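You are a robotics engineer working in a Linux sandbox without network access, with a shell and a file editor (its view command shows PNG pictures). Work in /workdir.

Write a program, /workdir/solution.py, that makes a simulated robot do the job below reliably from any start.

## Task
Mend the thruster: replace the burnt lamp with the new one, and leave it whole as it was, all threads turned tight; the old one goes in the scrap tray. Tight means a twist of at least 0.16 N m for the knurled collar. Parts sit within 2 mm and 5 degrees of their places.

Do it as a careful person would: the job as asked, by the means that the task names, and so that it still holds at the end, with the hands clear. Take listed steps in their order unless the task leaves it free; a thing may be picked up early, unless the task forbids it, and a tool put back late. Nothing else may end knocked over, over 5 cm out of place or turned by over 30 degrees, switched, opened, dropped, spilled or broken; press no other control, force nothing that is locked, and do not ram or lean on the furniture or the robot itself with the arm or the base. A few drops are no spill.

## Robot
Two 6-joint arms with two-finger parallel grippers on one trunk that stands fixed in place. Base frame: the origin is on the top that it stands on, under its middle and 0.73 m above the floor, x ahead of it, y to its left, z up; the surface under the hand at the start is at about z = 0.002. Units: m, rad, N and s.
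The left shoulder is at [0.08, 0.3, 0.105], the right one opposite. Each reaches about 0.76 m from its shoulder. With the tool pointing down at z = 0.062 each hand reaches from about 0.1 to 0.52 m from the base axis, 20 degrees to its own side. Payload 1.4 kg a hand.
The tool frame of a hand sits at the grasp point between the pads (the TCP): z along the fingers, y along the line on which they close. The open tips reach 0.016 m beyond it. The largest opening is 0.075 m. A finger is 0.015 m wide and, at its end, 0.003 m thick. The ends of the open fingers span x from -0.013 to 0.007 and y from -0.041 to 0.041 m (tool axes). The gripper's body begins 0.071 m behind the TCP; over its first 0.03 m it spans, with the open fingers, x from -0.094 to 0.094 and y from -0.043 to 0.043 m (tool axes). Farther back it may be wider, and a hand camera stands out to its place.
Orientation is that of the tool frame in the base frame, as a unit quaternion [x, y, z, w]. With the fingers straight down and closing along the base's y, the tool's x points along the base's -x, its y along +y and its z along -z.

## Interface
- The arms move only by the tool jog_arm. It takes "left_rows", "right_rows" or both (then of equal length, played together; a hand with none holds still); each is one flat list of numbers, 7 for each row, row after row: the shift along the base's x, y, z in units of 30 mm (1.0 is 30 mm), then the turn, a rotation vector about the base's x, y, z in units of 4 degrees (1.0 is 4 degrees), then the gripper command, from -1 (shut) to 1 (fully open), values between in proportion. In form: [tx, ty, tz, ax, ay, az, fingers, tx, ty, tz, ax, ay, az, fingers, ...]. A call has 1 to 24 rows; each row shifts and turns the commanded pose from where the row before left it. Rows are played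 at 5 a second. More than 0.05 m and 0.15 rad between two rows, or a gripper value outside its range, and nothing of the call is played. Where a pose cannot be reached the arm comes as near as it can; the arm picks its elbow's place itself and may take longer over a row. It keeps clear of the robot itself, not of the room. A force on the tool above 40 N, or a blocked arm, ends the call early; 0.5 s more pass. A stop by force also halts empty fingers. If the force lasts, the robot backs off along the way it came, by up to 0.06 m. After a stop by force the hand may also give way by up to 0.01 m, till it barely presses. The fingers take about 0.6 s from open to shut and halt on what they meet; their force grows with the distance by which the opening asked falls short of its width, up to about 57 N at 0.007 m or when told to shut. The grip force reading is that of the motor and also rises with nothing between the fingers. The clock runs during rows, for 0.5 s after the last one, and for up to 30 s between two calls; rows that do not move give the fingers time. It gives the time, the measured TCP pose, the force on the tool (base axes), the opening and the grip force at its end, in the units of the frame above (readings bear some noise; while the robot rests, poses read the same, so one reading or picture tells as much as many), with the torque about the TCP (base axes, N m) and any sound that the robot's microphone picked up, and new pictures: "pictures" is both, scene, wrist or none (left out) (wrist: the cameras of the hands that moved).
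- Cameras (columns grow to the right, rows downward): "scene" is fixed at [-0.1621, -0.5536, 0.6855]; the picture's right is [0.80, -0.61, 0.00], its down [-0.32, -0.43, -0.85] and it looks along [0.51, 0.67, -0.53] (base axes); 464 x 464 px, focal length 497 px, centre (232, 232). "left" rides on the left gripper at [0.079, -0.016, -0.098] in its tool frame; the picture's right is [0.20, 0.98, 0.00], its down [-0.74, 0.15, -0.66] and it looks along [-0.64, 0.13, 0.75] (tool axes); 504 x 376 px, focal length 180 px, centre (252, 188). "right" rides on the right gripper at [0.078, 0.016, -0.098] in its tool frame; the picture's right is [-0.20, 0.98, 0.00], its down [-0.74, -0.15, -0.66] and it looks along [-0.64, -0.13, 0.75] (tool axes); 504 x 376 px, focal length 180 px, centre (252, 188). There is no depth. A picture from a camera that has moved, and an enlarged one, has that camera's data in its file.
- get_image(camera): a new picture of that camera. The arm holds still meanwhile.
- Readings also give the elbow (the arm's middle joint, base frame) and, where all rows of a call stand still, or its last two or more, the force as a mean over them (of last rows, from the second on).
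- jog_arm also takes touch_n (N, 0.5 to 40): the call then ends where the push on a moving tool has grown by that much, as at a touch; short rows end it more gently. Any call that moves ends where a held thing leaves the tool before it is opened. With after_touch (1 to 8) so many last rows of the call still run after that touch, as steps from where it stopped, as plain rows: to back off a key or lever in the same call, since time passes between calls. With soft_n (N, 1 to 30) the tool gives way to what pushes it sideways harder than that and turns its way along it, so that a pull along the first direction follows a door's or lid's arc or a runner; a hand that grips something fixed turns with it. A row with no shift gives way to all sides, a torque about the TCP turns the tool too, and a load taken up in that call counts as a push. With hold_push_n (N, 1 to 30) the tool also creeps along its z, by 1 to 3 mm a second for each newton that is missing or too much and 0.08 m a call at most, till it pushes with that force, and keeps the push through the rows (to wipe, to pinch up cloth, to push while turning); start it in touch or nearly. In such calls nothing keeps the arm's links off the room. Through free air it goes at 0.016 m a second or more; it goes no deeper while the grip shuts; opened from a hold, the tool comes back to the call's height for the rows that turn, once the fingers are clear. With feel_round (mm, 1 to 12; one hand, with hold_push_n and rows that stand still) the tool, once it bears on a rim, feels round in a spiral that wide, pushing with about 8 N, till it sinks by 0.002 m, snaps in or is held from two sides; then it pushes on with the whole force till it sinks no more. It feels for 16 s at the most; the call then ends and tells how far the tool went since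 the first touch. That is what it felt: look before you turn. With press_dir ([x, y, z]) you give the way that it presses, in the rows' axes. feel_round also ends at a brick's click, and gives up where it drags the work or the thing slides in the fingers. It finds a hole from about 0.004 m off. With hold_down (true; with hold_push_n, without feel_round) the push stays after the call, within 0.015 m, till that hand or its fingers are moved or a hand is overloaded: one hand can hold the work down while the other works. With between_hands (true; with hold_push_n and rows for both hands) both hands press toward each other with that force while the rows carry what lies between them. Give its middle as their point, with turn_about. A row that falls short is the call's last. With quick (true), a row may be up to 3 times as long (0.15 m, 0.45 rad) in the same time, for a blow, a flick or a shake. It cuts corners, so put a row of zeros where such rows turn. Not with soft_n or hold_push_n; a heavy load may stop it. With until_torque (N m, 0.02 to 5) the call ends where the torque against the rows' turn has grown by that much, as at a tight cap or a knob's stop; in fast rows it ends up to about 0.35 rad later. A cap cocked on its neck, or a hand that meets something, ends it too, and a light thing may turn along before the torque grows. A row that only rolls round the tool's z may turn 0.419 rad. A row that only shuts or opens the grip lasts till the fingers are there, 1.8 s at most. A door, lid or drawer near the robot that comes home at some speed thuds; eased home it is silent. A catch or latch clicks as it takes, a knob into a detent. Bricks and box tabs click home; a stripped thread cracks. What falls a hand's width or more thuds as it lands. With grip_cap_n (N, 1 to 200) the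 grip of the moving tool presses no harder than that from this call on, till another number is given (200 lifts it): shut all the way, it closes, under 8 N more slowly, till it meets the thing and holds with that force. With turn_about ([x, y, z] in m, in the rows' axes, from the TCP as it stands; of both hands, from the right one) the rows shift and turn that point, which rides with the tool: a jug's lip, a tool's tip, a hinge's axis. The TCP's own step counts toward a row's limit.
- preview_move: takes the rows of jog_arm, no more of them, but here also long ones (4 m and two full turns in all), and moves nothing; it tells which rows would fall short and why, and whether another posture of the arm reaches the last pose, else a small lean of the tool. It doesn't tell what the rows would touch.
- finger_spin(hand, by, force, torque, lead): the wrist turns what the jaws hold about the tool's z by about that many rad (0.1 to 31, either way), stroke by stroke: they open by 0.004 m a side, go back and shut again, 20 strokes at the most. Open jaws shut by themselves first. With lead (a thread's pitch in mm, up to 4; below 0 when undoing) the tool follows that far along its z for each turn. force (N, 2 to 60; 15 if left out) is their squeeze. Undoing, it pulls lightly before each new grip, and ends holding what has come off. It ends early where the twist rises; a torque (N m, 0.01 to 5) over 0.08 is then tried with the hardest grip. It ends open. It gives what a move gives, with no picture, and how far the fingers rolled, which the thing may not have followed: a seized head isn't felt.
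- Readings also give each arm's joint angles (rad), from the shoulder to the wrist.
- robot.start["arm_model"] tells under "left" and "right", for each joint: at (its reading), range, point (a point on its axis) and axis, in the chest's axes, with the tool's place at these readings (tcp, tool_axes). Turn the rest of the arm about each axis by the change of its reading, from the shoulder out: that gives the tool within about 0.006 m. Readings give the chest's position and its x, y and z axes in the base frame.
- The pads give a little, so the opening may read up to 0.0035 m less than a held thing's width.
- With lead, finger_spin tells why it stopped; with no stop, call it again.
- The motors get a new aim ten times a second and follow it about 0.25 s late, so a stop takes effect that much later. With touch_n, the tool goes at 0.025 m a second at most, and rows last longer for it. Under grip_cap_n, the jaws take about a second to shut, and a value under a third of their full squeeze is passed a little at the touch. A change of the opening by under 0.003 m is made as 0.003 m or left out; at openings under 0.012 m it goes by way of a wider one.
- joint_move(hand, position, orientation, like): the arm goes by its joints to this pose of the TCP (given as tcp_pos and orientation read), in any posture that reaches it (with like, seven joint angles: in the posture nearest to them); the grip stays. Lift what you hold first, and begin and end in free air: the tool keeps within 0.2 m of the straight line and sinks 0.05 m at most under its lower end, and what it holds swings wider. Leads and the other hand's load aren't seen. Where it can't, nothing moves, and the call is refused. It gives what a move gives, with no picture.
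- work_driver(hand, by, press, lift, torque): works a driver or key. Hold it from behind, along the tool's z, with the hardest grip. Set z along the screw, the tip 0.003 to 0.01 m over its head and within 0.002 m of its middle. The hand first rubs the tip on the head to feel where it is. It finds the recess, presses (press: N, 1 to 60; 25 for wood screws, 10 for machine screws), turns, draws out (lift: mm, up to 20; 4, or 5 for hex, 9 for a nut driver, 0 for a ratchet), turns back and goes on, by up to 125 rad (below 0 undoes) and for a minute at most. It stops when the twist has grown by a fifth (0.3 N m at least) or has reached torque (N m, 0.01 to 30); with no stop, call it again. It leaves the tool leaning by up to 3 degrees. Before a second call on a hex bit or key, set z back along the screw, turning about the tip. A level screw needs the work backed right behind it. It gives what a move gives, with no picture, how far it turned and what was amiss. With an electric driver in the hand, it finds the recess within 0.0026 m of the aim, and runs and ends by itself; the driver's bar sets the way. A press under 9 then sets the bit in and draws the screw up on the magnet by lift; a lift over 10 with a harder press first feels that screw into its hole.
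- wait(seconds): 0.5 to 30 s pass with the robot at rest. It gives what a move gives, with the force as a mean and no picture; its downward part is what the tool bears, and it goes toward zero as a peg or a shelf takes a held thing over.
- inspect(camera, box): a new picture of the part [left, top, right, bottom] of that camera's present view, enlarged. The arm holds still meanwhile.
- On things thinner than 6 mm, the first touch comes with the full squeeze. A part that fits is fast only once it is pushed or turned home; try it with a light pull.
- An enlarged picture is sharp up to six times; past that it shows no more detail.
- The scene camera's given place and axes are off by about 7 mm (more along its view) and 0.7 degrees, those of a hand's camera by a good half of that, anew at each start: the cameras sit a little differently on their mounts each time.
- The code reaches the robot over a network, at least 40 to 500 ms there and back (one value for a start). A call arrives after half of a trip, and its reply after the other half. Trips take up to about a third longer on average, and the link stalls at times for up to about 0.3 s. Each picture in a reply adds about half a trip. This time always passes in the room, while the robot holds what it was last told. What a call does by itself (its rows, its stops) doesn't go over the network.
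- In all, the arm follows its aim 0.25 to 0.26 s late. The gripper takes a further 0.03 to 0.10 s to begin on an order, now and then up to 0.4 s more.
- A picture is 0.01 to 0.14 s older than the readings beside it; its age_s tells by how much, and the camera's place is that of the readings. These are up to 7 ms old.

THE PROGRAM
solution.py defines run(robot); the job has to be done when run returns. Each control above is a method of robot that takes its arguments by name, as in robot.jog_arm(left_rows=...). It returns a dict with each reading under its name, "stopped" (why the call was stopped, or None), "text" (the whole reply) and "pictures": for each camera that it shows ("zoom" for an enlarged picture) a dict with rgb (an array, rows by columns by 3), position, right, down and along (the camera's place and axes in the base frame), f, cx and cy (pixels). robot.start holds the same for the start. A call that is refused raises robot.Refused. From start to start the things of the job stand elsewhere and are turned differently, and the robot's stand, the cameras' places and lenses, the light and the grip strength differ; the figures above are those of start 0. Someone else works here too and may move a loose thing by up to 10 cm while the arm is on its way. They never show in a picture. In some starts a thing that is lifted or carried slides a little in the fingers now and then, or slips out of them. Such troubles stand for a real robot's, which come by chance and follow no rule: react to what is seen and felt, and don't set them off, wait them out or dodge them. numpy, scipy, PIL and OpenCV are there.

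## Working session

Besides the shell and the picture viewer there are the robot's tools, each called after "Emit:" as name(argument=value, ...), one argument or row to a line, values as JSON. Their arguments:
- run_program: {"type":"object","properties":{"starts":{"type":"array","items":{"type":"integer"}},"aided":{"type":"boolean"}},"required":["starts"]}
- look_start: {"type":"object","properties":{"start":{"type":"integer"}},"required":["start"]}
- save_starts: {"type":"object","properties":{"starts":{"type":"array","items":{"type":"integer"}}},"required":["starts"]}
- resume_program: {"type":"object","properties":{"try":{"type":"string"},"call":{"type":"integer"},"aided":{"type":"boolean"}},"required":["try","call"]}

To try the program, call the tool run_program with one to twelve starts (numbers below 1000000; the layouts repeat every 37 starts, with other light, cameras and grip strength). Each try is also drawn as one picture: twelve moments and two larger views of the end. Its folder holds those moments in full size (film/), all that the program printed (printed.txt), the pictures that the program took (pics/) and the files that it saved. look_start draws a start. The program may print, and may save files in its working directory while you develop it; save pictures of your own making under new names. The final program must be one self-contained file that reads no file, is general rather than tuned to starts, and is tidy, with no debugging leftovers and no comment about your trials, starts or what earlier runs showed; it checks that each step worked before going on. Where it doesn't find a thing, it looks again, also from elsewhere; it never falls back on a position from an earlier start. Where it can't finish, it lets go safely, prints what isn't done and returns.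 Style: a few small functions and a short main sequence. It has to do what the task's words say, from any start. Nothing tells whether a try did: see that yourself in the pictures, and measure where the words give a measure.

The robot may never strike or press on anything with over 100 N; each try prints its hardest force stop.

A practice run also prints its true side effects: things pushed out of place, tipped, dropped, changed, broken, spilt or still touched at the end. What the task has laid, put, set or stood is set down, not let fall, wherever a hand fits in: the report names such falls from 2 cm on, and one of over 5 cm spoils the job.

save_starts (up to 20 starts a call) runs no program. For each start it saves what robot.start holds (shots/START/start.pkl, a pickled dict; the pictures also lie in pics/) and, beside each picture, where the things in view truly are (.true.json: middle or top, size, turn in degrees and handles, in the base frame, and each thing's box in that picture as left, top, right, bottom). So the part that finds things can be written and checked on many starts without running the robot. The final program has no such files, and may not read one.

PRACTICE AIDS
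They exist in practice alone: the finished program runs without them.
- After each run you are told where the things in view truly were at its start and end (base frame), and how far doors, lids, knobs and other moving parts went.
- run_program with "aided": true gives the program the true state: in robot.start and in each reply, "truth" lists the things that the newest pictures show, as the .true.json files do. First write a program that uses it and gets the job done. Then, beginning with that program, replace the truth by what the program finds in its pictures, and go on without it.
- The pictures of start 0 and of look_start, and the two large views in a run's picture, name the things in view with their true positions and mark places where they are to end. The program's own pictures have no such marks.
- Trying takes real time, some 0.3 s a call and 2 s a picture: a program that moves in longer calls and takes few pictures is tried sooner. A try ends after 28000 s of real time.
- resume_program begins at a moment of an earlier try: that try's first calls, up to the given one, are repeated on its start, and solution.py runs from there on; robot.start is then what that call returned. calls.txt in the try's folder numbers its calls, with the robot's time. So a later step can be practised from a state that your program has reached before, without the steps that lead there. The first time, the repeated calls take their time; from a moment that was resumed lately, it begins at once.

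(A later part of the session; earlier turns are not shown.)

View /workdir/dev/m.png

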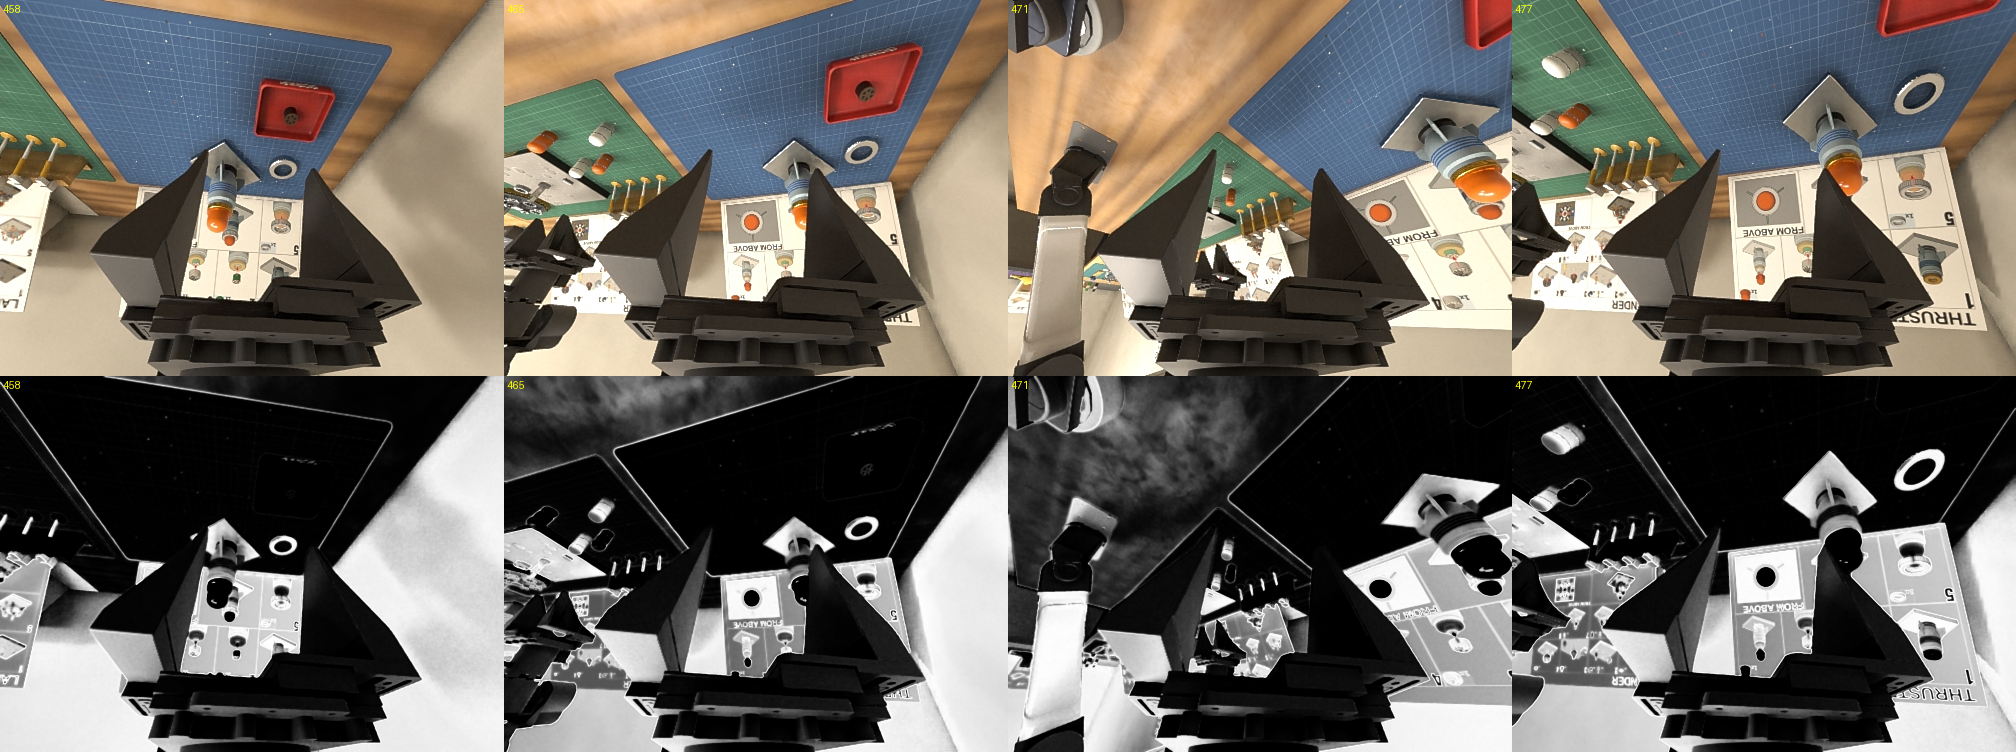

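Emit:
run_program(
  starts=[2,3,4,5,6,8,9,10,11,13,14,15],
  aided=true,
)

```text
start 2: the program ran to its end; ended at 810 s after 668 calls; force stops 0; side effects: none; picture: runs/027_start2/film.png
truly, at the start (base frame, m): thruster body middle [0.413, 0.191, 0.058], turned -104.0 degrees; lamp middle [0.308, 0.059, 0.012], turned -111.0 degrees; thruster dome middle [0.413, 0.191, 0.132], turned -104.0 degrees; knurled collar middle [0.413, 0.191, 0.114], turned -104.0 degrees; scrap top [0.3, 0.283, 0.006], turned -90.0 degrees; landing leg middle [0.441, -0.263, 0.044], turned 180.0 degrees; landing leg middle [0.441, -0.219, 0.044], turned -180.0 degrees; white fuel tank middle [0.34, -0.262, 0.024], turned -90.0 degrees; scrap tray middle [0.3, 0.283, 0.013], turned -90.0 degrees; landing leg middle [0.441, -0.175, 0.044], turned -180.0 degrees; orange fuel tank middle [0.34, -0.202, 0.024], turned -90.0 degrees; moon base middle [0.37, -0.412, 0.037], turned -90.0 degrees; orange fuel tank middle [0.27, -0.262, 0.024], turned -90.0 degrees; landing leg middle [0.441, -0.131, 0.044], turned -180.0 degrees; leaflet middle [0.644, 0.183, 0.133], turned -90.0 degrees; leaflet middle [0.644, -0.442, 0.133], turned -90.0 degrees
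truly, at the end (base frame, m): thruster body middle [0.413, 0.192, 0.058], turned -108.0 degrees; thruster dome middle [0.413, 0.192, 0.132], turned -113.0 degrees; knurled collar middle [0.413, 0.192, 0.114], turned -84.0 degrees; burnt lamp middle [0.303, 0.285, 0.016], turned -91.0 degrees; scrap top [0.3, 0.283, 0.006], turned -90.0 degrees; landing leg middle [0.441, -0.263, 0.044], turned 180.0 degrees; landing leg middle [0.441, -0.219, 0.044], turned -180.0 degrees; white fuel tank middle [0.34, -0.262, 0.024], turned -90.0 degrees; landing leg middle [0.441, -0.175, 0.044], turned -180.0 degrees; orange fuel tank middle [0.34, -0.202, 0.024], turned -90.0 degrees; moon base middle [0.37, -0.412, 0.037], turned -90.0 degrees; orange fuel tank middle [0.27, -0.262, 0.024], turned -90.0 degrees; landing leg middle [0.441, -0.131, 0.044], turned -180.0 degrees; scrap tray middle [0.3, 0.283, 0.013], turned -90.0 degrees; leaflet middle [0.644, 0.183, 0.133], turned -90.0 degrees; leaflet middle [0.644, -0.442, 0.133], turned -90.0 degrees

start 3: the program ran to its end; ended at 721 s after 647 calls; force stops 0; side effects: none; picture: runs/027_start3/film.png
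truly, at the start (base frame, m): thruster body middle [0.427, 0.184, 0.058], turned -88.0 degrees; lamp middle [0.303, 0.16, 0.012], turned -78.0 degrees; thruster dome middle [0.427, 0.184, 0.132], turned -88.0 degrees; knurled collar middle [0.427, 0.184, 0.114], turned -88.0 degrees; scrap top [0.3, 0.333, 0.006], turned -90.0 degrees; landing leg middle [0.441, -0.213, 0.044], turned 180.0 degrees; moon base middle [0.37, -0.362, 0.037], turned -90.0 degrees; white fuel tank middle [0.34, -0.212, 0.024], turned -90.0 degrees; scrap tray middle [0.3, 0.333, 0.013], turned -90.0 degrees; landing leg middle [0.441, -0.169, 0.044], turned -180.0 degrees; orange fuel tank middle [0.27, -0.212, 0.024], turned -90.0 degrees; orange fuel tank middle [0.34, -0.152, 0.024], turned -90.0 degrees; landing leg middle [0.441, -0.125, 0.044], turned -180.0 degrees; landing leg middle [0.441, -0.081, 0.044], turned -180.0 degrees; leaflet middle [0.644, 0.233, 0.133], turned -90.0 degrees; white fuel tank middle [0.28, -0.087, 0.024], turned -90.0 degrees
truly, at the end (base frame, m): thruster body middle [0.424, 0.187, 0.058], turned -95.0 degrees; thruster dome middle [0.423, 0.186, 0.132], turned -95.0 degrees; knurled collar middle [0.424, 0.187, 0.114], turned -43.0 degrees; burnt lamp middle [0.301, 0.334, 0.016], turned -61.0 degrees; scrap top [0.3, 0.333, 0.006], turned -90.0 degrees; landing leg middle [0.441, -0.213, 0.044], turned 180.0 degrees; moon base middle [0.37, -0.362, 0.037], turned -90.0 degrees; white fuel tank middle [0.34, -0.212, 0.024], turned -90.0 degrees; landing leg middle [0.441, -0.169, 0.044], turned -180.0 degrees; orange fuel tank middle [0.27, -0.212, 0.024], turned -90.0 degrees; orange fuel tank middle [0.34, -0.152, 0.024], turned -90.0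 degrees; landing leg middle [0.441, -0.125, 0.044], turned -180.0 degrees; landing leg middle [0.441, -0.081, 0.044], turned -180.0 degrees; leaflet middle [0.644, 0.233, 0.133], turned -90.0 degrees; white fuel tank middle [0.28, -0.087, 0.024], turned -90.0 degrees; leaflet middle [0.644, -0.392, 0.133], turned -90.0 degrees

start 4: the program ran to its end; ended at 878 s after 612 calls; force stops 0; side effects: none; picture: runs/027_start4/film.png
truly, at the start (base frame, m): thruster body middle [0.34, 0.082, 0.058], turned -104.0 degrees; lamp middle [0.3, -0.017, 0.012], turned 155.0 degrees; thruster dome middle [0.34, 0.082, 0.132], turned -104.0 degrees; knurled collar middle [0.34, 0.082, 0.114], turned -104.0 degrees; scrap top [0.3, 0.283, 0.006], turned -90.0 degrees; landing leg middle [0.441, -0.263, 0.044], turned 180.0 degrees; landing leg middle [0.441, -0.219, 0.044], turned -180.0 degrees; white fuel tank middle [0.34, -0.262, 0.024], turned -90.0 degrees; scrap tray middle [0.3, 0.283, 0.013], turned -90.0 degrees; landing leg middle [0.441, -0.175, 0.044], turned -180.0 degrees; orange fuel tank middle [0.34, -0.202, 0.024], turned -90.0 degrees; moon base middle [0.37, -0.412, 0.037], turned -90.0 degrees; orange fuel tank middle [0.27, -0.262, 0.024], turned -90.0 degrees; landing leg middle [0.441, -0.131, 0.044], turned -180.0 degrees; white fuel tank middle [0.28, -0.137, 0.024], turned -90.0 degrees; leaflet middle [0.644, 0.183, 0.133], turned -90.0 degrees
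truly, at the end (base frame, m): thruster body middle [0.34, 0.082, 0.058], turned -104.0 degrees; thruster dome middle [0.341, 0.081, 0.132], turned -106.0 degrees; knurled collar middle [0.34, 0.082, 0.114], turned -52.0 degrees; burnt lamp middle [0.303, 0.285, 0.016], turned -72.0 degrees; scrap top [0.3, 0.283, 0.006], turned -90.0 degrees; landing leg middle [0.441, -0.263, 0.044], turned 180.0 degrees; landing leg middle [0.441, -0.219, 0.044], turned -180.0 degrees; white fuel tank middle [0.34, -0.262, 0.024], turned -90.0 degrees; landing leg middle [0.441, -0.175, 0.044], turned -180.0 degrees; orange fuel tank middle [0.34, -0.202, 0.024], turned -90.0 degrees; moon base middle [0.37, -0.412, 0.037], turned -90.0 degrees; orange fuel tank middle [0.27, -0.262, 0.024], turned -90.0 degrees; landing leg middle [0.441, -0.131, 0.044], turned -180.0 degrees; white fuel tank middle [0.28, -0.137, 0.024], turned -90.0 degrees; leaflet middle [0.644, -0.442, 0.133], turned -90.0 degrees; scrap tray middle [0.3, 0.283, 0.013], turned -90.0 degrees

start 5: the program ran to its end; ended at 789 s after 681 calls; force stops 0; side effects: none; picture: runs/027_start5/film.png
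truly, at the start (base frame, m): thruster body middle [0.407, 0.135, 0.058], turned -120.0 degrees; lamp middle [0.274, 0.268, 0.012], turned -159.0 degrees; thruster dome middle [0.407, 0.135, 0.132], turned -120.0 degrees; knurled collar middle [0.407, 0.135, 0.114], turned -120.0 degrees; scrap top [0.233, 0.076, 0.006], turned -4.0 degrees; landing leg middle [0.441, -0.213, 0.044], turned 180.0 degrees; moon base middle [0.37, -0.362, 0.037], turned -90.0 degrees; white fuel tank middle [0.34, -0.212, 0.024], turned -90.0 degrees; landing leg middle [0.441, -0.169, 0.044], turned -180.0 degrees; orange fuel tank middle [0.27, -0.212, 0.024], turned -90.0 degrees; orange fuel tank middle [0.34, -0.152, 0.024], turned -90.0 degrees; landing leg middle [0.441, -0.125, 0.044], turned -180.0 degrees; landing leg middle [0.441, -0.081, 0.044], turned -180.0 degrees; leaflet middle [0.64, 0.235, 0.133], turned -90.0 degrees; white fuel tank middle [0.28, -0.087, 0.024], turned -90.0 degrees; leaflet middle [0.644, -0.392, 0.133], turned -90.0 degrees
truly, at the end (base frame, m): thruster body middle [0.407, 0.135, 0.058], turned -122.0 degrees; thruster dome middle [0.407, 0.135, 0.132], turned -122.0 degrees; knurled collar middle [0.407, 0.135, 0.114], turned -62.0 degrees; burnt lamp middle [0.237, 0.074, 0.016], turned -144.0 degrees; scrap top [0.233, 0.076, 0.006], turned -4.0 degrees; landing leg middle [0.441, -0.213, 0.044], turned 180.0 degrees; moon base middle [0.37, -0.362, 0.037], turned -90.0 degrees; white fuel tank middle [0.34, -0.212, 0.024], turned -90.0 degrees; landing leg middle [0.441, -0.169, 0.044], turned -180.0 degrees; orange fuel tank middle [0.27, -0.212, 0.024], turned -90.0 degrees; orange fuel tank middle [0.34, -0.152, 0.024], turned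 -90.0 degrees; landing leg middle [0.441, -0.125, 0.044], turned -180.0 degrees; landing leg middle [0.441, -0.081, 0.044], turned -180.0 degrees; leaflet middle [0.644, -0.392, 0.133], turned -90.0 degrees; white fuel tank middle [0.28, -0.087, 0.024], turned -90.0 degrees; scrap tray middle [0.233, 0.076, 0.013], turned -4.0 degrees
Once more: the cage slipped out of the fingers.
Once more: the new lamp has moved.

start 6: the program ran to its end; ended at 734 s after 628 calls; force stops 0; side effects: none; picture: runs/027_start6/film.png
truly, at the start (base frame, m): thruster body middle [0.409, 0.114, 0.058], turned -71.0 degrees; lamp middle [0.306, 0.143, 0.012], turned -130.0 degrees; thruster dome middle [0.409, 0.114, 0.132], turned -71.0 degrees; knurled collar middle [0.409, 0.114, 0.114], turned -71.0 degrees; scrap top [0.3, 0.283, 0.006], turned -90.0 degrees; landing leg middle [0.441, -0.263, 0.044], turned 180.0 degrees; landing leg middle [0.441, -0.219, 0.044], turned -180.0 degrees; white fuel tank middle [0.34, -0.262, 0.024], turned -90.0 degrees; scrap tray middle [0.3, 0.283, 0.013], turned -90.0 degrees; landing leg middle [0.441, -0.175, 0.044], turned -180.0 degrees; orange fuel tank middle [0.34, -0.202, 0.024], turned -90.0 degrees; moon base middle [0.37, -0.412, 0.037], turned -90.0 degrees; orange fuel tank middle [0.27, -0.262, 0.024], turned -90.0 degrees; landing leg middle [0.441, -0.131, 0.044], turned -180.0 degrees; leaflet middle [0.644, 0.183, 0.133], turned -90.0 degrees; leaflet middle [0.644, -0.442, 0.133], turned -90.0 degrees
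truly, at the end (base frame, m): thruster body middle [0.409, 0.116, 0.058], turned -74.0 degrees; thruster dome middle [0.409, 0.116, 0.132], turned -74.0 degrees; knurled collar middle [0.409, 0.116, 0.114], turned -30.0 degrees; burnt lamp middle [0.303, 0.284, 0.016], turned -45.0 degrees; scrap top [0.3, 0.283, 0.006], turned -90.0 degrees; landing leg middle [0.441, -0.263, 0.044], turned 180.0 degrees; landing leg middle [0.441, -0.219, 0.044], turned -180.0 degrees; white fuel tank middle [0.34, -0.262, 0.024], turned -90.0 degrees; landing leg middle [0.441, -0.175, 0.044], turned -180.0 degrees; orange fuel tank middle [0.34, -0.202, 0.024], turned -90.0 degrees; moon base middle [0.37, -0.412, 0.037], turned -90.0 degrees; orange fuel tank middle [0.27, -0.262, 0.024], turned -90.0 degrees; landing leg middle [0.441, -0.131, 0.044], turned -180.0 degrees; leaflet middle [0.644, 0.183, 0.133], turned -90.0 degrees; scrap tray middle [0.3, 0.283, 0.013], turned -90.0 degrees; leaflet middle [0.644, -0.442, 0.133], turned -90.0 degrees

start 8: the program ran to its end; ended at 1017 s after 743 calls; force stops 0; side effects: none; picture: runs/027_start8/film.png
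truly, at the start (base frame, m): thruster body middle [0.302, 0.161, 0.058], turned -89.0 degrees; lamp middle [0.491, 0.246, 0.012], turned 163.0 degrees; thruster dome middle [0.302, 0.161, 0.132], turned -89.0 degrees; knurled collar middle [0.302, 0.161, 0.114], turned -89.0 degrees; scrap top [0.3, 0.333, 0.006], turned -90.0 degrees; landing leg middle [0.441, -0.213, 0.044], turned 180.0 degrees; moon base middle [0.37, -0.362, 0.037], turned -90.0 degrees; white fuel tank middle [0.34, -0.212, 0.024], turned -90.0 degrees; scrap tray middle [0.3, 0.333, 0.013], turned -90.0 degrees; landing leg middle [0.441, -0.169, 0.044], turned -180.0 degrees; orange fuel tank middle [0.27, -0.212, 0.024], turned -90.0 degrees; orange fuel tank middle [0.34, -0.152, 0.024], turned -90.0 degrees; landing leg middle [0.441, -0.125, 0.044], turned -180.0 degrees; landing leg middle [0.441, -0.081, 0.044], turned -180.0 degrees; leaflet middle [0.642, 0.236, 0.133], turned -88.0 degrees; leaflet middle [0.644, -0.392, 0.133], turned -90.0 degrees
truly, at the end (base frame, m): thruster body middle [0.302, 0.162, 0.058], turned -91.0 degrees; thruster dome middle [0.302, 0.161, 0.132], turned -84.0 degrees; knurled collar middle [0.302, 0.162, 0.114], turned -44.0 degrees; burnt lamp middle [0.301, 0.334, 0.016], turned -51.0 degrees; scrap top [0.3, 0.333, 0.006], turned -90.0 degrees; landing leg middle [0.441, -0.213, 0.044], turned 180.0 degrees; moon base middle [0.37, -0.362, 0.037], turned -90.0 degrees; white fuel tank middle [0.34, -0.212, 0.024], turned -90.0 degrees; landing leg middle [0.441, -0.169, 0.044], turned -180.0 degrees; orange fuel tank middle [0.27, -0.212, 0.024], turned -90.0 degrees; orange fuel tank middle [0.34, -0.152, 0.024], turned -90.0 degrees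; landing leg middle [0.441, -0.125, 0.044], turned -180.0 degrees; landing leg middle [0.441, -0.081, 0.044], turned -180.0 degrees; leaflet middle [0.644, -0.392, 0.133], turned -90.0 degrees; scrap tray middle [0.3, 0.333, 0.013], turned -90.0 degrees; engine bell middle [0.27, -0.517, 0.017], turned -90.0 degrees
Once more: the dome is not on its seat.

start 9: the program ran to its end; ended at 834 s after 643 calls; force stops 0; side effects: none; picture: runs/027_start9/film.png
truly, at the start (base frame, m): thruster body middle [0.244, 0.156, 0.058], turned -97.0 degrees; lamp middle [0.214, 0.022, 0.012], turned 139.0 degrees; thruster dome middle [0.244, 0.156, 0.132], turned -97.0 degrees; knurled collar middle [0.244, 0.156, 0.114], turned -97.0 degrees; scrap top [0.364, 0.203, 0.006], turned 70.0 degrees; landing leg middle [0.391, -0.263, 0.044], turned 180.0 degrees; landing leg middle [0.391, -0.219, 0.044], turned -180.0 degrees; landing leg middle [0.391, -0.175, 0.044], turned -180.0 degrees; scrap tray middle [0.364, 0.203, 0.013], turned 70.0 degrees; white fuel tank middle [0.29, -0.262, 0.024], turned -90.0 degrees; orange fuel tank middle [0.29, -0.202, 0.024], turned -90.0 degrees; moon base middle [0.32, -0.412, 0.037], turned -90.0 degrees; landing leg middle [0.391, -0.131, 0.044], turned -180.0 degrees; orange fuel tank middle [0.22, -0.262, 0.024], turned -90.0 degrees; leaflet middle [0.588, 0.188, 0.133], turned -89.0 degrees; leaflet middle [0.594, -0.442, 0.133], turned -90.0 degrees
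truly, at the end (base frame, m): thruster body middle [0.244, 0.156, 0.058], turned -97.0 degrees; thruster dome middle [0.245, 0.155, 0.132], turned -98.0 degrees; knurled collar middle [0.29, 0.289, 0.01], turned -15.0 degrees; burnt lamp middle [0.366, 0.203, 0.016], turned -91.0 degrees; scrap top [0.364, 0.203, 0.006], turned 70.0 degrees; landing leg middle [0.391, -0.263, 0.044], turned 180.0 degrees; landing leg middle [0.391, -0.219, 0.044], turned -180.0 degrees; landing leg middle [0.391, -0.175, 0.044], turned -180.0 degrees; white fuel tank middle [0.29, -0.262, 0.024], turned -90.0 degrees; orange fuel tank middle [0.29, -0.202, 0.024], turned -90.0 degrees; moon base middle [0.32, -0.412, 0.037], turned -90.0 degrees; landing leg middle [0.391, -0.131, 0.044], turned -180.0 degrees; orange fuel tank middle [0.22, -0.262, 0.024], turned -90.0 degrees; scrap tray middle [0.364, 0.203, 0.013], turned 70.0 degrees; leaflet middle [0.594, -0.442, 0.133], turned -90.0 degrees; white fuel tank middle [0.23, -0.137, 0.024], turned -90.0 degrees
Can't screw the collar tight: the collar can't be made out in the hand. Not done: screw the collar tight
Can't set the part down: the collar can't be made out in the hand.

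start 10: the program ran to its end; ended at 859 s after 651 calls; force stops 0; side effects: none; picture: runs/027_start10/film.png
truly, at the start (base frame, m): thruster body middle [0.42, 0.259, 0.058], turned -85.0 degrees; lamp middle [0.393, 0.06, 0.012], turned -163.0 degrees; thruster dome middle [0.42, 0.259, 0.132], turned -85.0 degrees; knurled collar middle [0.42, 0.259, 0.114], turned -85.0 degrees; scrap top [0.3, 0.383, 0.006], turned -90.0 degrees; moon base middle [0.37, -0.312, 0.037], turned -90.0 degrees; scrap tray middle [0.3, 0.383, 0.013], turned -90.0 degrees; landing leg middle [0.441, -0.163, 0.044], turned 180.0 degrees; white fuel tank middle [0.34, -0.162, 0.024], turned -90.0 degrees; landing leg middle [0.441, -0.119, 0.044], turned -180.0 degrees; orange fuel tank middle [0.34, -0.102, 0.024], turned -90.0 degrees; landing leg middle [0.441, -0.075, 0.044], turned -180.0 degrees; engine bell middle [0.27, -0.467, 0.017], turned -90.0 degrees; leaflet middle [0.644, -0.342, 0.133], turned -90.0 degrees; landing leg middle [0.441, -0.031, 0.044], turned -180.0 degrees; white fuel tank middle [0.28, -0.037, 0.024], turned -90.0 degrees
truly, at the end (base frame, m): thruster body middle [0.418, 0.26, 0.058], turned -90.0 degrees; thruster dome middle [0.418, 0.26, 0.132], turned -87.0 degrees; knurled collar middle [0.418, 0.26, 0.114], turned -37.0 degrees; burnt lamp middle [0.302, 0.386, 0.016], turned -58.0 degrees; scrap top [0.3, 0.383, 0.006], turned -90.0 degrees; moon base middle [0.37, -0.312, 0.037], turned -90.0 degrees; landing leg middle [0.441, -0.163, 0.044], turned 180.0 degrees; white fuel tank middle [0.34, -0.162, 0.024], turned -90.0 degrees; landing leg middle [0.441, -0.119, 0.044], turned -180.0 degrees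; orange fuel tank middle [0.34, -0.102, 0.024], turned -90.0 degrees; landing leg middle [0.441, -0.075, 0.044], turned -180.0 degrees; engine bell middle [0.27, -0.467, 0.017], turned -90.0 degrees; leaflet middle [0.644, -0.342, 0.133], turned -90.0 degrees; leaflet middle [0.637, 0.293, 0.133], turned -89.0 degrees; scrap tray middle [0.3, 0.383, 0.013], turned -90.0 degrees; landing leg middle [0.441, -0.031, 0.044], turned -180.0 degrees

start 11: the program ran to its end; ended at 737 s after 563 calls; force stops 0; side effects: none; picture: runs/027_start11/film.png
truly, at the start (base frame, m): thruster body middle [0.303, 0.109, 0.058], turned -69.0 degrees; lamp middle [0.246, 0.008, 0.012], turned 29.0 degrees; thruster dome middle [0.303, 0.109, 0.132], turned -69.0 degrees; knurled collar middle [0.303, 0.109, 0.114], turned -69.0 degrees; scrap top [0.437, 0.146, 0.006], turned -93.0 degrees; landing leg middle [0.441, -0.263, 0.044], turned 180.0 degrees; landing leg middle [0.441, -0.219, 0.044], turned -180.0 degrees; white fuel tank middle [0.34, -0.262, 0.024], turned -90.0 degrees; landing leg middle [0.441, -0.175, 0.044], turned -180.0 degrees; orange fuel tank middle [0.34, -0.202, 0.024], turned -90.0 degrees; moon base middle [0.37, -0.412, 0.037], turned -90.0 degrees; orange fuel tank middle [0.27, -0.262, 0.024], turned -90.0 degrees; landing leg middle [0.441, -0.131, 0.044], turned -180.0 degrees; scrap tray middle [0.437, 0.146, 0.013], turned -93.0 degrees; leaflet middle [0.644, 0.183, 0.133], turned -90.0 degrees; leaflet middle [0.644, -0.442, 0.133], turned -90.0 degrees
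truly, at the end (base frame, m): thruster body middle [0.303, 0.11, 0.058], turned -72.0 degrees; thruster dome middle [0.303, 0.109, 0.132], turned -67.0 degrees; knurled collar middle [0.303, 0.11, 0.114], turned -17.0 degrees; burnt lamp middle [0.439, 0.145, 0.016], turned -69.0 degrees; scrap top [0.437, 0.146, 0.006], turned -93.0 degrees; landing leg middle [0.441, -0.263, 0.044], turned 180.0 degrees; landing leg middle [0.441, -0.219, 0.044], turned -180.0 degrees; white fuel tank middle [0.34, -0.262, 0.024], turned -90.0 degrees; landing leg middle [0.441, -0.175, 0.044], turned -180.0 degrees; orange fuel tank middle [0.34, -0.202, 0.024], turned -90.0 degrees; moon base middle [0.37, -0.412, 0.037], turned -90.0 degrees; orange fuel tank middle [0.27, -0.262, 0.024], turned -90.0 degrees; landing leg middle [0.441, -0.131, 0.044], turned -180.0 degrees; scrap tray middle [0.437, 0.146, 0.013], turned -93.0 degrees; leaflet middle [0.644, -0.442, 0.133], turned -90.0 degrees; engine bell middle [0.27, -0.567, 0.017], turned -90.0 degrees

start 13: the program ran to its end; ended at 695 s after 620 calls; force stops 0; side effects: none; picture: runs/027_start13/film.png
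truly, at the start (base frame, m): thruster body middle [0.423, 0.177, 0.058], turned -64.0 degrees; lamp middle [0.305, 0.165, 0.012], turned -143.0 degrees; thruster dome middle [0.423, 0.177, 0.132], turned -64.0 degrees; knurled collar middle [0.423, 0.177, 0.114], turned -64.0 degrees; scrap top [0.3, 0.333, 0.006], turned -90.0 degrees; landing leg middle [0.441, -0.213, 0.044], turned 180.0 degrees; moon base middle [0.37, -0.362, 0.037], turned -90.0 degrees; white fuel tank middle [0.34, -0.212, 0.024], turned -90.0 degrees; scrap tray middle [0.3, 0.333, 0.013], turned -90.0 degrees; landing leg middle [0.441, -0.169, 0.044], turned -180.0 degrees; orange fuel tank middle [0.27, -0.212, 0.024], turned -90.0 degrees; orange fuel tank middle [0.34, -0.152, 0.024], turned -90.0 degrees; landing leg middle [0.441, -0.125, 0.044], turned -180.0 degrees; landing leg middle [0.441, -0.081, 0.044], turned -180.0 degrees; leaflet middle [0.649, 0.245, 0.133], turned -90.0 degrees; leaflet middle [0.644, -0.392, 0.133], turned -90.0 degrees
truly, at the end (base frame, m): thruster body middle [0.422, 0.178, 0.058], turned -65.0 degrees; thruster dome middle [0.423, 0.178, 0.132], turned -72.0 degrees; knurled collar middle [0.422, 0.178, 0.114], turned -11.0 degrees; burnt lamp middle [0.301, 0.334, 0.016], turned -36.0 degrees; scrap top [0.3, 0.333, 0.006], turned -90.0 degrees; landing leg middle [0.441, -0.213, 0.044], turned 180.0 degrees; moon base middle [0.37, -0.362, 0.037], turned -90.0 degrees; white fuel tank middle [0.34, -0.212, 0.024], turned -90.0 degrees; landing leg middle [0.441, -0.169, 0.044], turned -180.0 degrees; orange fuel tank middle [0.27, -0.212, 0.024], turned -90.0 degrees; orange fuel tank middle [0.34, -0.152, 0.024], turned -90.0 degrees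; landing leg middle [0.441, -0.125, 0.044], turned -180.0 degrees; landing leg middle [0.441, -0.081, 0.044], turned -180.0 degrees; leaflet middle [0.649, 0.245, 0.133], turned -90.0 degrees; leaflet middle [0.644, -0.392, 0.133], turned -90.0 degrees; white fuel tank middle [0.28, -0.087, 0.024], turned -90.0 degrees

start 14: the program ran to its end; ended at 980 s after 692 calls; force stops 0; side effects: none; picture: runs/027_start14/film.png
truly, at the start (base frame, m): thruster body middle [0.332, 0.11, 0.058], turned -82.0 degrees; lamp middle [0.343, 0.009, 0.012], turned -83.0 degrees; thruster dome middle [0.332, 0.11, 0.132], turned -82.0 degrees; knurled collar middle [0.332, 0.11, 0.114], turned -82.0 degrees; scrap top [0.3, 0.283, 0.006], turned -90.0 degrees; landing leg middle [0.441, -0.263, 0.044], turned 180.0 degrees; landing leg middle [0.441, -0.219, 0.044], turned -180.0 degrees; white fuel tank middle [0.34, -0.262, 0.024], turned -90.0 degrees; scrap tray middle [0.3, 0.283, 0.013], turned -90.0 degrees; orange fuel tank middle [0.34, -0.202, 0.024], turned -90.0 degrees; landing leg middle [0.441, -0.175, 0.044], turned -180.0 degrees; moon base middle [0.37, -0.412, 0.037], turned -90.0 degrees; orange fuel tank middle [0.27, -0.262, 0.024], turned -90.0 degrees; landing leg middle [0.441, -0.131, 0.044], turned -180.0 degrees; white fuel tank middle [0.28, -0.137, 0.024], turned -90.0 degrees; leaflet middle [0.638, 0.194, 0.133], turned -90.0 degrees
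truly, at the end (base frame, m): thruster body middle [0.332, 0.11, 0.058], turned -82.0 degrees; thruster dome middle [0.333, 0.11, 0.132], turned -75.0 degrees; knurled collar middle [0.332, 0.11, 0.114], turned -25.0 degrees; burnt lamp middle [0.303, 0.285, 0.016], turned -51.0 degrees; scrap top [0.3, 0.283, 0.006], turned -90.0 degrees; landing leg middle [0.441, -0.263, 0.044], turned 180.0 degrees; landing leg middle [0.441, -0.219, 0.044], turned -180.0 degrees; white fuel tank middle [0.34, -0.262, 0.024], turned -90.0 degrees; orange fuel tank middle [0.34, -0.202, 0.024], turned -90.0 degrees; landing leg middle [0.441, -0.175, 0.044], turned -180.0 degrees; moon base middle [0.37, -0.412, 0.037], turned -90.0 degrees; orange fuel tank middle [0.27, -0.262, 0.024], turned -90.0 degrees; landing leg middle [0.441, -0.131, 0.044], turned -180.0 degrees; white fuel tank middle [0.28, -0.137, 0.024], turned -90.0 degrees; scrap tray middle [0.3, 0.283, 0.013], turned -90.0 degrees; leaflet middle [0.644, -0.442, 0.133], turned -90.0 degrees
Once more: the cage has moved.
Once more: the dome is not on its seat.

start 15: the program ran to its end; ended at 898 s after 691 calls; force stops 0; side effects: none; picture: runs/027_start15/film.png
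truly, at the start (base frame, m): thruster body middle [0.338, 0.075, 0.058], turned -83.0 degrees; lamp middle [0.213, 0.073, 0.012], turned -170.0 degrees; thruster dome middle [0.338, 0.075, 0.132], turned -83.0 degrees; knurled collar middle [0.338, 0.075, 0.114], turned -83.0 degrees; scrap top [0.3, 0.283, 0.006], turned -90.0 degrees; landing leg middle [0.441, -0.263, 0.044], turned 180.0 degrees; landing leg middle [0.441, -0.219, 0.044], turned -180.0 degrees; white fuel tank middle [0.34, -0.262, 0.024], turned -90.0 degrees; scrap tray middle [0.3, 0.283, 0.013], turned -90.0 degrees; orange fuel tank middle [0.34, -0.202, 0.024], turned -90.0 degrees; landing leg middle [0.441, -0.175, 0.044], turned -180.0 degrees; moon base middle [0.37, -0.412, 0.037], turned -90.0 degrees; orange fuel tank middle [0.27, -0.262, 0.024], turned -90.0 degrees; landing leg middle [0.441, -0.131, 0.044], turned -180.0 degrees; white fuel tank middle [0.28, -0.137, 0.024], turned -90.0 degrees; leaflet middle [0.65, 0.167, 0.133], turned -90.0 degrees
truly, at the end (base frame, m): thruster body middle [0.337, 0.075, 0.058], turned -83.0 degrees; thruster dome middle [0.337, 0.075, 0.132], turned -99.0 degrees; knurled collar middle [0.337, 0.075, 0.114], turned -30.0 degrees; burnt lamp middle [0.303, 0.285, 0.016], turned -57.0 degrees; scrap top [0.3, 0.283, 0.006], turned -90.0 degrees; landing leg middle [0.441, -0.263, 0.044], turned 180.0 degrees; landing leg middle [0.441, -0.219, 0.044], turned -180.0 degrees; white fuel tank middle [0.34, -0.262, 0.024], turned -90.0 degrees; orange fuel tank middle [0.34, -0.202, 0.024], turned -90.0 degrees; landing leg middle [0.441, -0.175, 0.044], turned -180.0 degrees; moon base middle [0.37, -0.412, 0.037], turned -90.0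 degrees; orange fuel tank middle [0.27, -0.262, 0.024], turned -90.0 degrees; landing leg middle [0.441, -0.131, 0.044], turned -180.0 degrees; white fuel tank middle [0.28, -0.137, 0.024], turned -90.0 degrees; leaflet middle [0.644, -0.442, 0.133], turned -90.0 degrees; scrap tray middle [0.3, 0.283, 0.013], turned -90.0 degrees
Once more: the cage has moved.
```

```bash
cd /workdir; python3 dev/tr.py 027 | grep -v "^\[[0-9]*\] END" | cut -c1-200
```

```text
== 027_start10
   slid? 21.8 [225]    fit cage [421.5 267.4 148.7] d[1.6 1.8 1.2] tilt[ 1.6 -0.2] sc0.45 hold[ 0.6  1.2 24.5][-16.6   0. ]
   slid? 24.5 [225]    fit cage [417.9 266.2 152.6] d[-2.   0.6 -0.9] tilt[0.  1.6] sc0.47 hold[ 3.  -0.4 19.8][-14.9   1.7]
[225]    fit cage [425.8 267.5 142.5] d[ 5.9  1.9 -2. ] tilt[-1.5  3.3] sc0.25 hold[-1.8  1.7 31.6][-13.2   3.2]
[225]    fit cage [427.3 267.6 139.2] d[ 7.3  2.  -2.3] tilt[-8.9  1.9] sc0.24 hold[-2.4  1.9 35.1][-6.   1.2]
   slid? 19.8 [232]    fit cage [270.3 209.6  22.9] d[-0.2 -0.  -0. ] tilt[ 0.  -0.1] sc0.66 hold[ 2.   0.4 21.8][-15.7   0.7]
   slid? 28.3 [279]    fit burnt lamp [301.9 395.3  23.7] d[-0.  -0.1 -3. ] tilt[2.1 1.4] sc0.57 hold[ 2.9  0.7 31.2][-15.    0.1]
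[331]    steer 15 left 9.5 (-0 ,9.7|6) (0.0,0.3,9.9|5) (-0.0,-1.0,9.6|5) (0.0,-0.1,9.5|4) (0.0,-0.1,9.5|3)
[647]    nip True idle 0.04 .. 0.16 0.2 0.27 0.28 0.24 0.33 0.17 0.39 0.45 body[0.418, 0.26, 0.058]y-90t0 collar[0.418, 0.26, 0.114]y-37t0
   lowest {'head': 0.63, 'new lamp': 0.54, 'collar': 0.65, 'dome': 0.56, 'cage': 0.45, 'burnt lamp': 0.46, 'neck': 0.47}
   
== 027_start11
   slid? 21.9 [217]    fit cage [302.7 105.6 149.7] d[-0.4 -1.7 -2.6] tilt[-0.  -0.3] sc0.56 hold[ 0.9  0.6 20.1][-15.4  -0.3]
[559]    nip True idle 0.04 .. 0.11 0.15 0.17 0.26 0.27 0.26 0.34 0.48 0.58 body[0.303, 0.11, 0.058]y-72t0 collar[0.303, 0.11, 0.114]y-17t0
   lowest {'head': 0.65, 'new lamp': 0.5, 'collar': 0.69, 'dome': 0.66, 'cage': 0.46, 'burnt lamp': 0.51, 'neck': 0.48}
   
== 027_start13
[616]    nip True idle 0.02 .. 0.21 0.18 0.28 0.28 0.28 0.41 0.25 0.22 0.57 body[0.423, 0.178, 0.058]y-65t0 collar[0.423, 0.178, 0.114]y-10t0
   lowest {'new lamp': 0.59, 'head': 0.62, 'collar': 0.7, 'dome': 0.65, 'cage': 0.59, 'burnt lamp': 0.52, 'neck': 0.5}
   
== 027_start14
   slid? 20.3 [141]    fit collar [421.8 210.2  23.9] d[ 1.2 -0.2 -1.5] tilt[-4.3  1. ] sc0.79 hold[-1.1  0.4 22.1][-11.5  -0.3]
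[455]    fit neck [333.9 107.8 114. ] d[1.2 0.6 0. ]  sc0.38
[688]    nip True idle 0.06 .. 0.16 0.16 0.27 0.26 0.3 0.32 0.45 0.32 0.4 body[0.332, 0.11, 0.058]y-81t0 collar[0.332, 0.11, 0.114]y-25t0
   lowest {'head': 0.64, 'new lamp': 0.61, 'collar': 0.7, 'dome': 0.68, 'cage': 0.57, 'burnt lamp': 0.55, 'neck': 0.46}
   Once more: the cage has moved.
Once more: the dome is not on its seat.

== 027_start15
[330]    steer 15 left 9.7 (0. 10.1|4) (-0.1,0.2,10.1|3) (0.0,0.2,9.8|6) (-0.0,-0.0,9.6|4) (0.2,0.2,9.7|4)
[530]    steer 21 left 11.0 (0 |4) (-0.3,0.4,11.4|4) (-0.2,0.5,11.3|3) (-0.5,0.1,11.2|4) (-0.5,0.0,11.0|3)
[687]    nip True idle 0.05 .. 0.13 0.13 0.2 0.23 0.27 0.27 0.28 0.47 0.5 body[0.337, 0.075, 0.058]y-83t0 collar[0.337, 0.075, 0.114]y-30t0
   lowest {'head': 0.63, 'new lamp': 0.54, 'collar': 0.7, 'dome': 0.66, 'cage': 0.6, 'burnt lamp': 0.51, 'neck': 0.42}
   Once more: the cage has moved.

== 027_start2
[348]    steer 14 left 10.0 (- 5|4) (-0.4,-0.5,10.4|5) (-0.2,0.5,10.4|4) (0.3,0.9,10.0|2) (0.1,0.4,10.0|4)
[664]    nip True idle 0.02 .. 0.11 0.13 0.17 0.27 0.23 0.33 0.28 0.51 0.55 body[0.413, 0.192, 0.058]y-108t0 collar[0.413, 0.192, 0.114]y-83t0
   lowest {'new lamp': 0.58, 'head': 0.74, 'collar': 0.67, 'dome': 0.66, 'cage': 0.57, 'burnt lamp': 0.54, 'neck': 0.46}
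   
== 027_start3
[236]    fit cage [429.2 190.8 146.8] d[ 0.6 -0.5  0.3] tilt[ 1.6 -0.2] sc0.39 hold[-1.   1.1 22.5][-16.5  -0.1]
   slid? 20.0 [236]    fit cage [426.1 190.5 150.5] d[-2.5 -0.7 -2. ] tilt[-0.1  1.1] sc0.45 hold[ 0.9 -0.  18.2][-14.5   0.7]
[236]    fit cage [429.8 190.6 144.1] d[ 1.2 -0.6  0.6] tilt[-0.5  0.8] sc0.32 hold[-0.9  1.2 25.2][-14.1   0.3]
[236]    fit cage [429.6 190.6 141.8] d[ 1.  -0.6  1.3] tilt[0.5 0.8] sc0.26 hold[-0.2  1.1 27.4][-15.1   0.6]
   slid? 18.8 [243]    fit cage [270.9  80.1  23.4] d[ 0.7 -1.1  1.1] tilt[ 0.3 -1.4] sc0.56 hold[ 0.1  0.5 20.4][-16.2   0.1]
[643]    nip True idle 0.02 .. 0.11 0.13 0.17 0.23 0.22 0.29 0.27 0.44 0.38 body[0.424, 0.186, 0.058]y-94t0 collar[0.424, 0.186, 0.114]y-43t0
   lowest {'new lamp': 0.53, 'head': 0.72, 'collar': 0.62, 'dome': 0.6, 'cage': 0.43, 'burnt lamp': 0.51, 'neck': 0.49}
   
== 027_start4
[608]    nip True idle 0.05 .. 0.04 0.11 0.12 0.21 0.23 0.22 0.33 0.54 0.46 body[0.34, 0.082, 0.058]y-104t0 collar[0.34, 0.082, 0.114]y-52t0
   lowest {'head': 0.67, 'new lamp': 0.56, 'collar': 0.72, 'dome': 0.71, 'cage': 0.53, 'burnt lamp': 0.51, 'neck': 0.56}
   
== 027_start5
[6]    fit head [397.7 132.5 106.5] d[11.7 10.5  0. ]  sc0.35
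[231]   !! jog_arm: stopped in row 4 (left hand): the held thing left the tool; the commanded pose is now the measured one stopped in row 4 (left hand): the held thing left the tool; the commanded pos
[370]    steer 15 left 9.4 (-0 9.6|6) (-0.7,0.5,9.4|3) (-0.8,0.4,9.5|2) (-0.6,-0.4,9.5|5) (-0.3,0.1,9.4|4)
[677]    nip True idle 0.04 .. 0.17 0.2 0.25 0.33 0.23 0.4 0.21 0.34 0.56 body[0.407, 0.135, 0.058]y-122t0 collar[0.407, 0.135, 0.114]y-62t0
   lowest {'new lamp': 0.54, 'head': 0.63, 'collar': 0.71, 'dome': 0.58, 'cage': 0.54, 'burnt lamp': 0.56, 'neck': 0.46}
   Once more: the cage slipped out of the fingers.
Once more: the new lamp has moved.

== 027_start6
[231]    fit cage [399.8 121.6 147.9] d[1.6 0.4 0.7] tilt[ 1.9 -1. ] sc0.37 hold[ 0.8  1.1 23.4][-17.2  -0.2]
   slid? 21.0 [231]    fit cage [396.8 121.9 151.6] d[-1.3  0.7 -1.7] tilt[0.5 1.1] sc0.43 hold[ 2.5 -0.1 19.1][-15.    0.9]
   slid? 19.1 [231]    fit cage [401.2 120.8 145.7] d[ 3.1 -0.3  1.4] tilt[ 3.4 -1.6] sc0.41 hold[-0.2  1.1 26. ][-18.8   0. ]
[231]    fit cage [395.3 124.  140.5] d[-2.8  2.8 -0.8] tilt[-1.6 -2. ] sc0.25 hold[ 7.6  1.1 29.3][-14.6  -2.7]
   slid? 26.0 [238]    fit cage [461.  323.2  24.1] d[-0.   0.  -0.1] tilt[0.1 0.1] sc0.65 hold[ 1.7  0.4 21.1][-15.8   0.5]
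[316]    fit new lamp [401.9 113.4 118.3] d[ 4.3 -1.2 -1.6] tilt[-0.7  1.4] sc0.28 hold[ 0.   1.7 33.7][-13.3   0.2]
[316]    fit new lamp [400.1 113.8 117.3] d[ 2.6 -0.7  0.4] tilt[ 6.2 -0.5] sc0.20 hold[ 2.   1.3 34.2][-20.2   1.8]
[624]    nip True idle 0.04 .. 0.09 0.05 0.14 0.23 0.27 0.3 0.32 0.44 0.51 body[0.409, 0.116, 0.058]y-74t0 collar[0.409, 0.116, 0.114]y-30t0
   lowest {'head': 0.6, 'new lamp': 0.47, 'collar': 0.65, 'dome': 0.55, 'cage': 0.41, 'burnt lamp': 0.47, 'neck': 0.57}
   
== 027_start8
   slid? 26.2 [183]    fit dome [419.2 372.8  21.5] d[-1.1 -0.  -3.3] tilt[ 0.7 -0.2] sc0.74 hold[ 4.1  0.5 29. ][-16.   -0.1]
[327]    steer 13 left 10.1 (- 5) (0.0,-0.2,10.1|4) (0.2,-0.0,10.0|3) (0.1,-0.7,10.1|4) (-0.0,-1.0,10.1|4)
[353]    steer 14 left 9.5 (0. 9.6|4) (0.0,-0.1,9.6|2) (0.2,-0.1,9.5|7) (0.1,-0.1,9.5|6) (-0.3,-0.9,9.5|4)
[384]    steer 16 left 4.1 (0. ,4.2|3) (0.5,0.1,4.2|3) (0.3,-0.3,4.2|5) (0.3,-0.3,4.2|4) (-0.0,-0.8,4.1|4)
[514]    fit neck [301.9 158.6 114. ] d[-0.5 -0.   0. ]  sc0.39
[739]    nip True idle 0.04 .. 0.11 0.13 0.14 0.21 0.31 0.33 0.29 0.52 0.53 body[0.302, 0.162, 0.058]y-91t0 collar[0.302, 0.162, 0.114]y-44t0
   lowest {'head': 0.59, 'new lamp': 0.53, 'collar': 0.65, 'dome': 0.58, 'cage': 0.56, 'burnt lamp': 0.53, 'neck': 0.48}
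   Once more: the dome is not on its seat.

== 027_start9
[346]    steer 14 left 9.5 (0. ,9.8|4) (-0.0,0.2,9.8|3) (-0.2,0.0,9.7|1) (-0.3,-0.2,9.6|7) (0.2,0.3,9.5|5)
[371]    steer 13 left 9.7 (-0 0.0|2) (-0.3,-0.0,9.8|6) (-0.2,0.2,9.7|6) (-0.2,0.3,9.7|5) (-0.2,0.3,9.7|4)
[394]    steer 13 left 9.7 (0. 0.2|3) (-0.4,0.2,10.1|5) (-0.1,0.3,9.8|6) (-0.1,0.2,9.9|4) (-0.2,0.0,9.7|6)
[419]    steer 13 left 9.9 (0. 0.1|3) (0.2,0.1,10.0|6) (-0.0,0.1,10.1|4) (0.1,-0.1,9.9|3) (0.1,-0.1,9.9|3)
[443]    steer 14 left 9.2 (0. 1|5) (-0.9,-0.6,9.8|4) (-0.4,-0.1,9.7|4) (-0.4,-0.1,9.7|2) (0.2,-0.3,9.2|7)
[620]    steer 18 left 9.6 (0. ,9.8|4) (-0.5,0.5,9.8|4) (-0.5,0.5,9.8|3) (-0.7,0.2,9.7|3) (-0.7,0.2,9.6|3)
[632]    fit collar [248.4 148.9 156.3] d[ 2.8 -2.3 -1.1] tilt[-0.7  0.8] sc0.21 hold[-2.9  0.4 21.5][-13.6   0.4]
[632]    fit collar [248.1 149.6 155.3] d[ 2.4 -1.7  1. ] tilt[ 0.6 -2.3] sc0.19 hold[-1.9  0.7 22.3][-16.5  -1.2]
[632]    fit collar [244.5 152.3 160.1] d[-1.2  1.  -0.3] tilt[ 2.5 -1.7] sc0.27 hold[ 1.2  0.6 16.5][-17.7   0.5]
[632]    fit collar [249.4 147.  151.9] d[ 3.7 -4.3  0.5] tilt[1.1 0.8] sc0.16 hold[-3.7 -0.5 26.3][-15.    1.5]
[632]    fit collar [248.6 150.9 148.9] d[ 3.  -0.4  0.5] tilt[1.3 0.5] sc0.16 hold[ 0.   2.  28.4][-15.3   1.4]
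[633]    fit collar [243.5 152.5 157.6] d[-2.2  1.2  0.2] tilt[ 3.6 -1.1] sc0.24 hold[ 2.7  0.1 18.8][-18.1   1.6]
[633]    fit collar [249.8 147.8 155.9] d[ 4.2 -3.5  1.6] tilt[ 0.8 -2.4] sc0.22 hold[-4.5  0.4 22.4][-16.7  -1.2]
[633]    fit collar [243.6 152.6 161.1] d[-2.   1.3  0.8] tilt[ 2.1 -2.5] sc0.28 hold[ 1.8  0.3 15.4][-17.8  -0.5]
[633]    fit collar [249.5 147.  152.2] d[ 3.9 -4.3  0.9] tilt[ 2.5 -0.7] sc0.23 hold[-3.8 -0.5 26.1][-17.1   1.2]
[633]    fit collar [251.2 144.8 150. ] d[ 5.6 -6.5  1.6] tilt[ 2.9 -0.1] sc0.24 hold[-5.9 -1.1 28.9][-16.9   2. ]
[640]    fit collar [290.6 286.7  24.3] d[-1.3 -0.1 -0.2] tilt[1.8 1. ] sc0.22 hold[ 1.6  0.4 19.4][-17.1   0.9]
[640]    fit collar [293.9 286.7  22.6] d[ 2.  -0.1  1.1] tilt[0.9 0.1] sc0.20 hold[-1.1  0.5 21.9][-16.2  -0. ]
[640]    fit collar [289.6 286.6  28.5] d[-2.4 -0.1  1. ] tilt[1.3 1.5] sc0.29 hold[ 1.5  0.3 15. ][-16.6   1.4]
[640]    fit collar [288.9 287.9  19.7] d[-3.   1.2  1.2] tilt[0.3 0.5] sc0.15 hold[ 4.6  1.6 23.3][-15.7   0.3]
[640]    fit collar [295.4 288.3  15.5] d[ 3.4  1.5 -0. ] tilt[-0.2  2. ] sc0.16 hold[-0.5  2.2 29.1][-15.1   1.8]
[641]    fit collar [294.4 286.   24.3] d[ 2.5 -0.7 -0.2] tilt[-1.7  2.7] sc0.24 hold[-2.2 -0.2 20.4][-13.5   2.5]
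[641]    fit collar [295.4 287.   21.9] d[3.5 0.3 0.4] tilt[0.7 0.3] sc0.22 hold[-2.4  0.9 23. ][-16.    0.1]
[641]    fit collar [289.5 286.7  28.2] d[-2.4 -0.   0.7] tilt[1.7 1.5] sc0.30 hold[ 1.5  0.3 15.3][-16.9   1.5]
[641]    fit collar [298.4 285.9  19. ] d[ 6.4 -0.9  0.6] tilt[0.8 1.4] sc0.23 hold[-4.6 -0.2 26.5][-16.1   1.3]
[641]    fit collar [300.4 290.5  16.5] d[8.5 3.7 1. ] tilt[ 1.6 -0.6] sc0.28 hold[-5.6  4.5 29.4][-17.   -0.7]
   lowest {'head': 0.69, 'new lamp': 0.54, 'collar': 0.74, 'dome': 0.65, 'cage': 0.54, 'burnt lamp': 0.55, 'neck': 0.46}
   Can't screw the collar tight: the collar can't be made out in the hand. Not done: screw the collar tight
Can't set the part down: the collar can't be made out in the hand.
```

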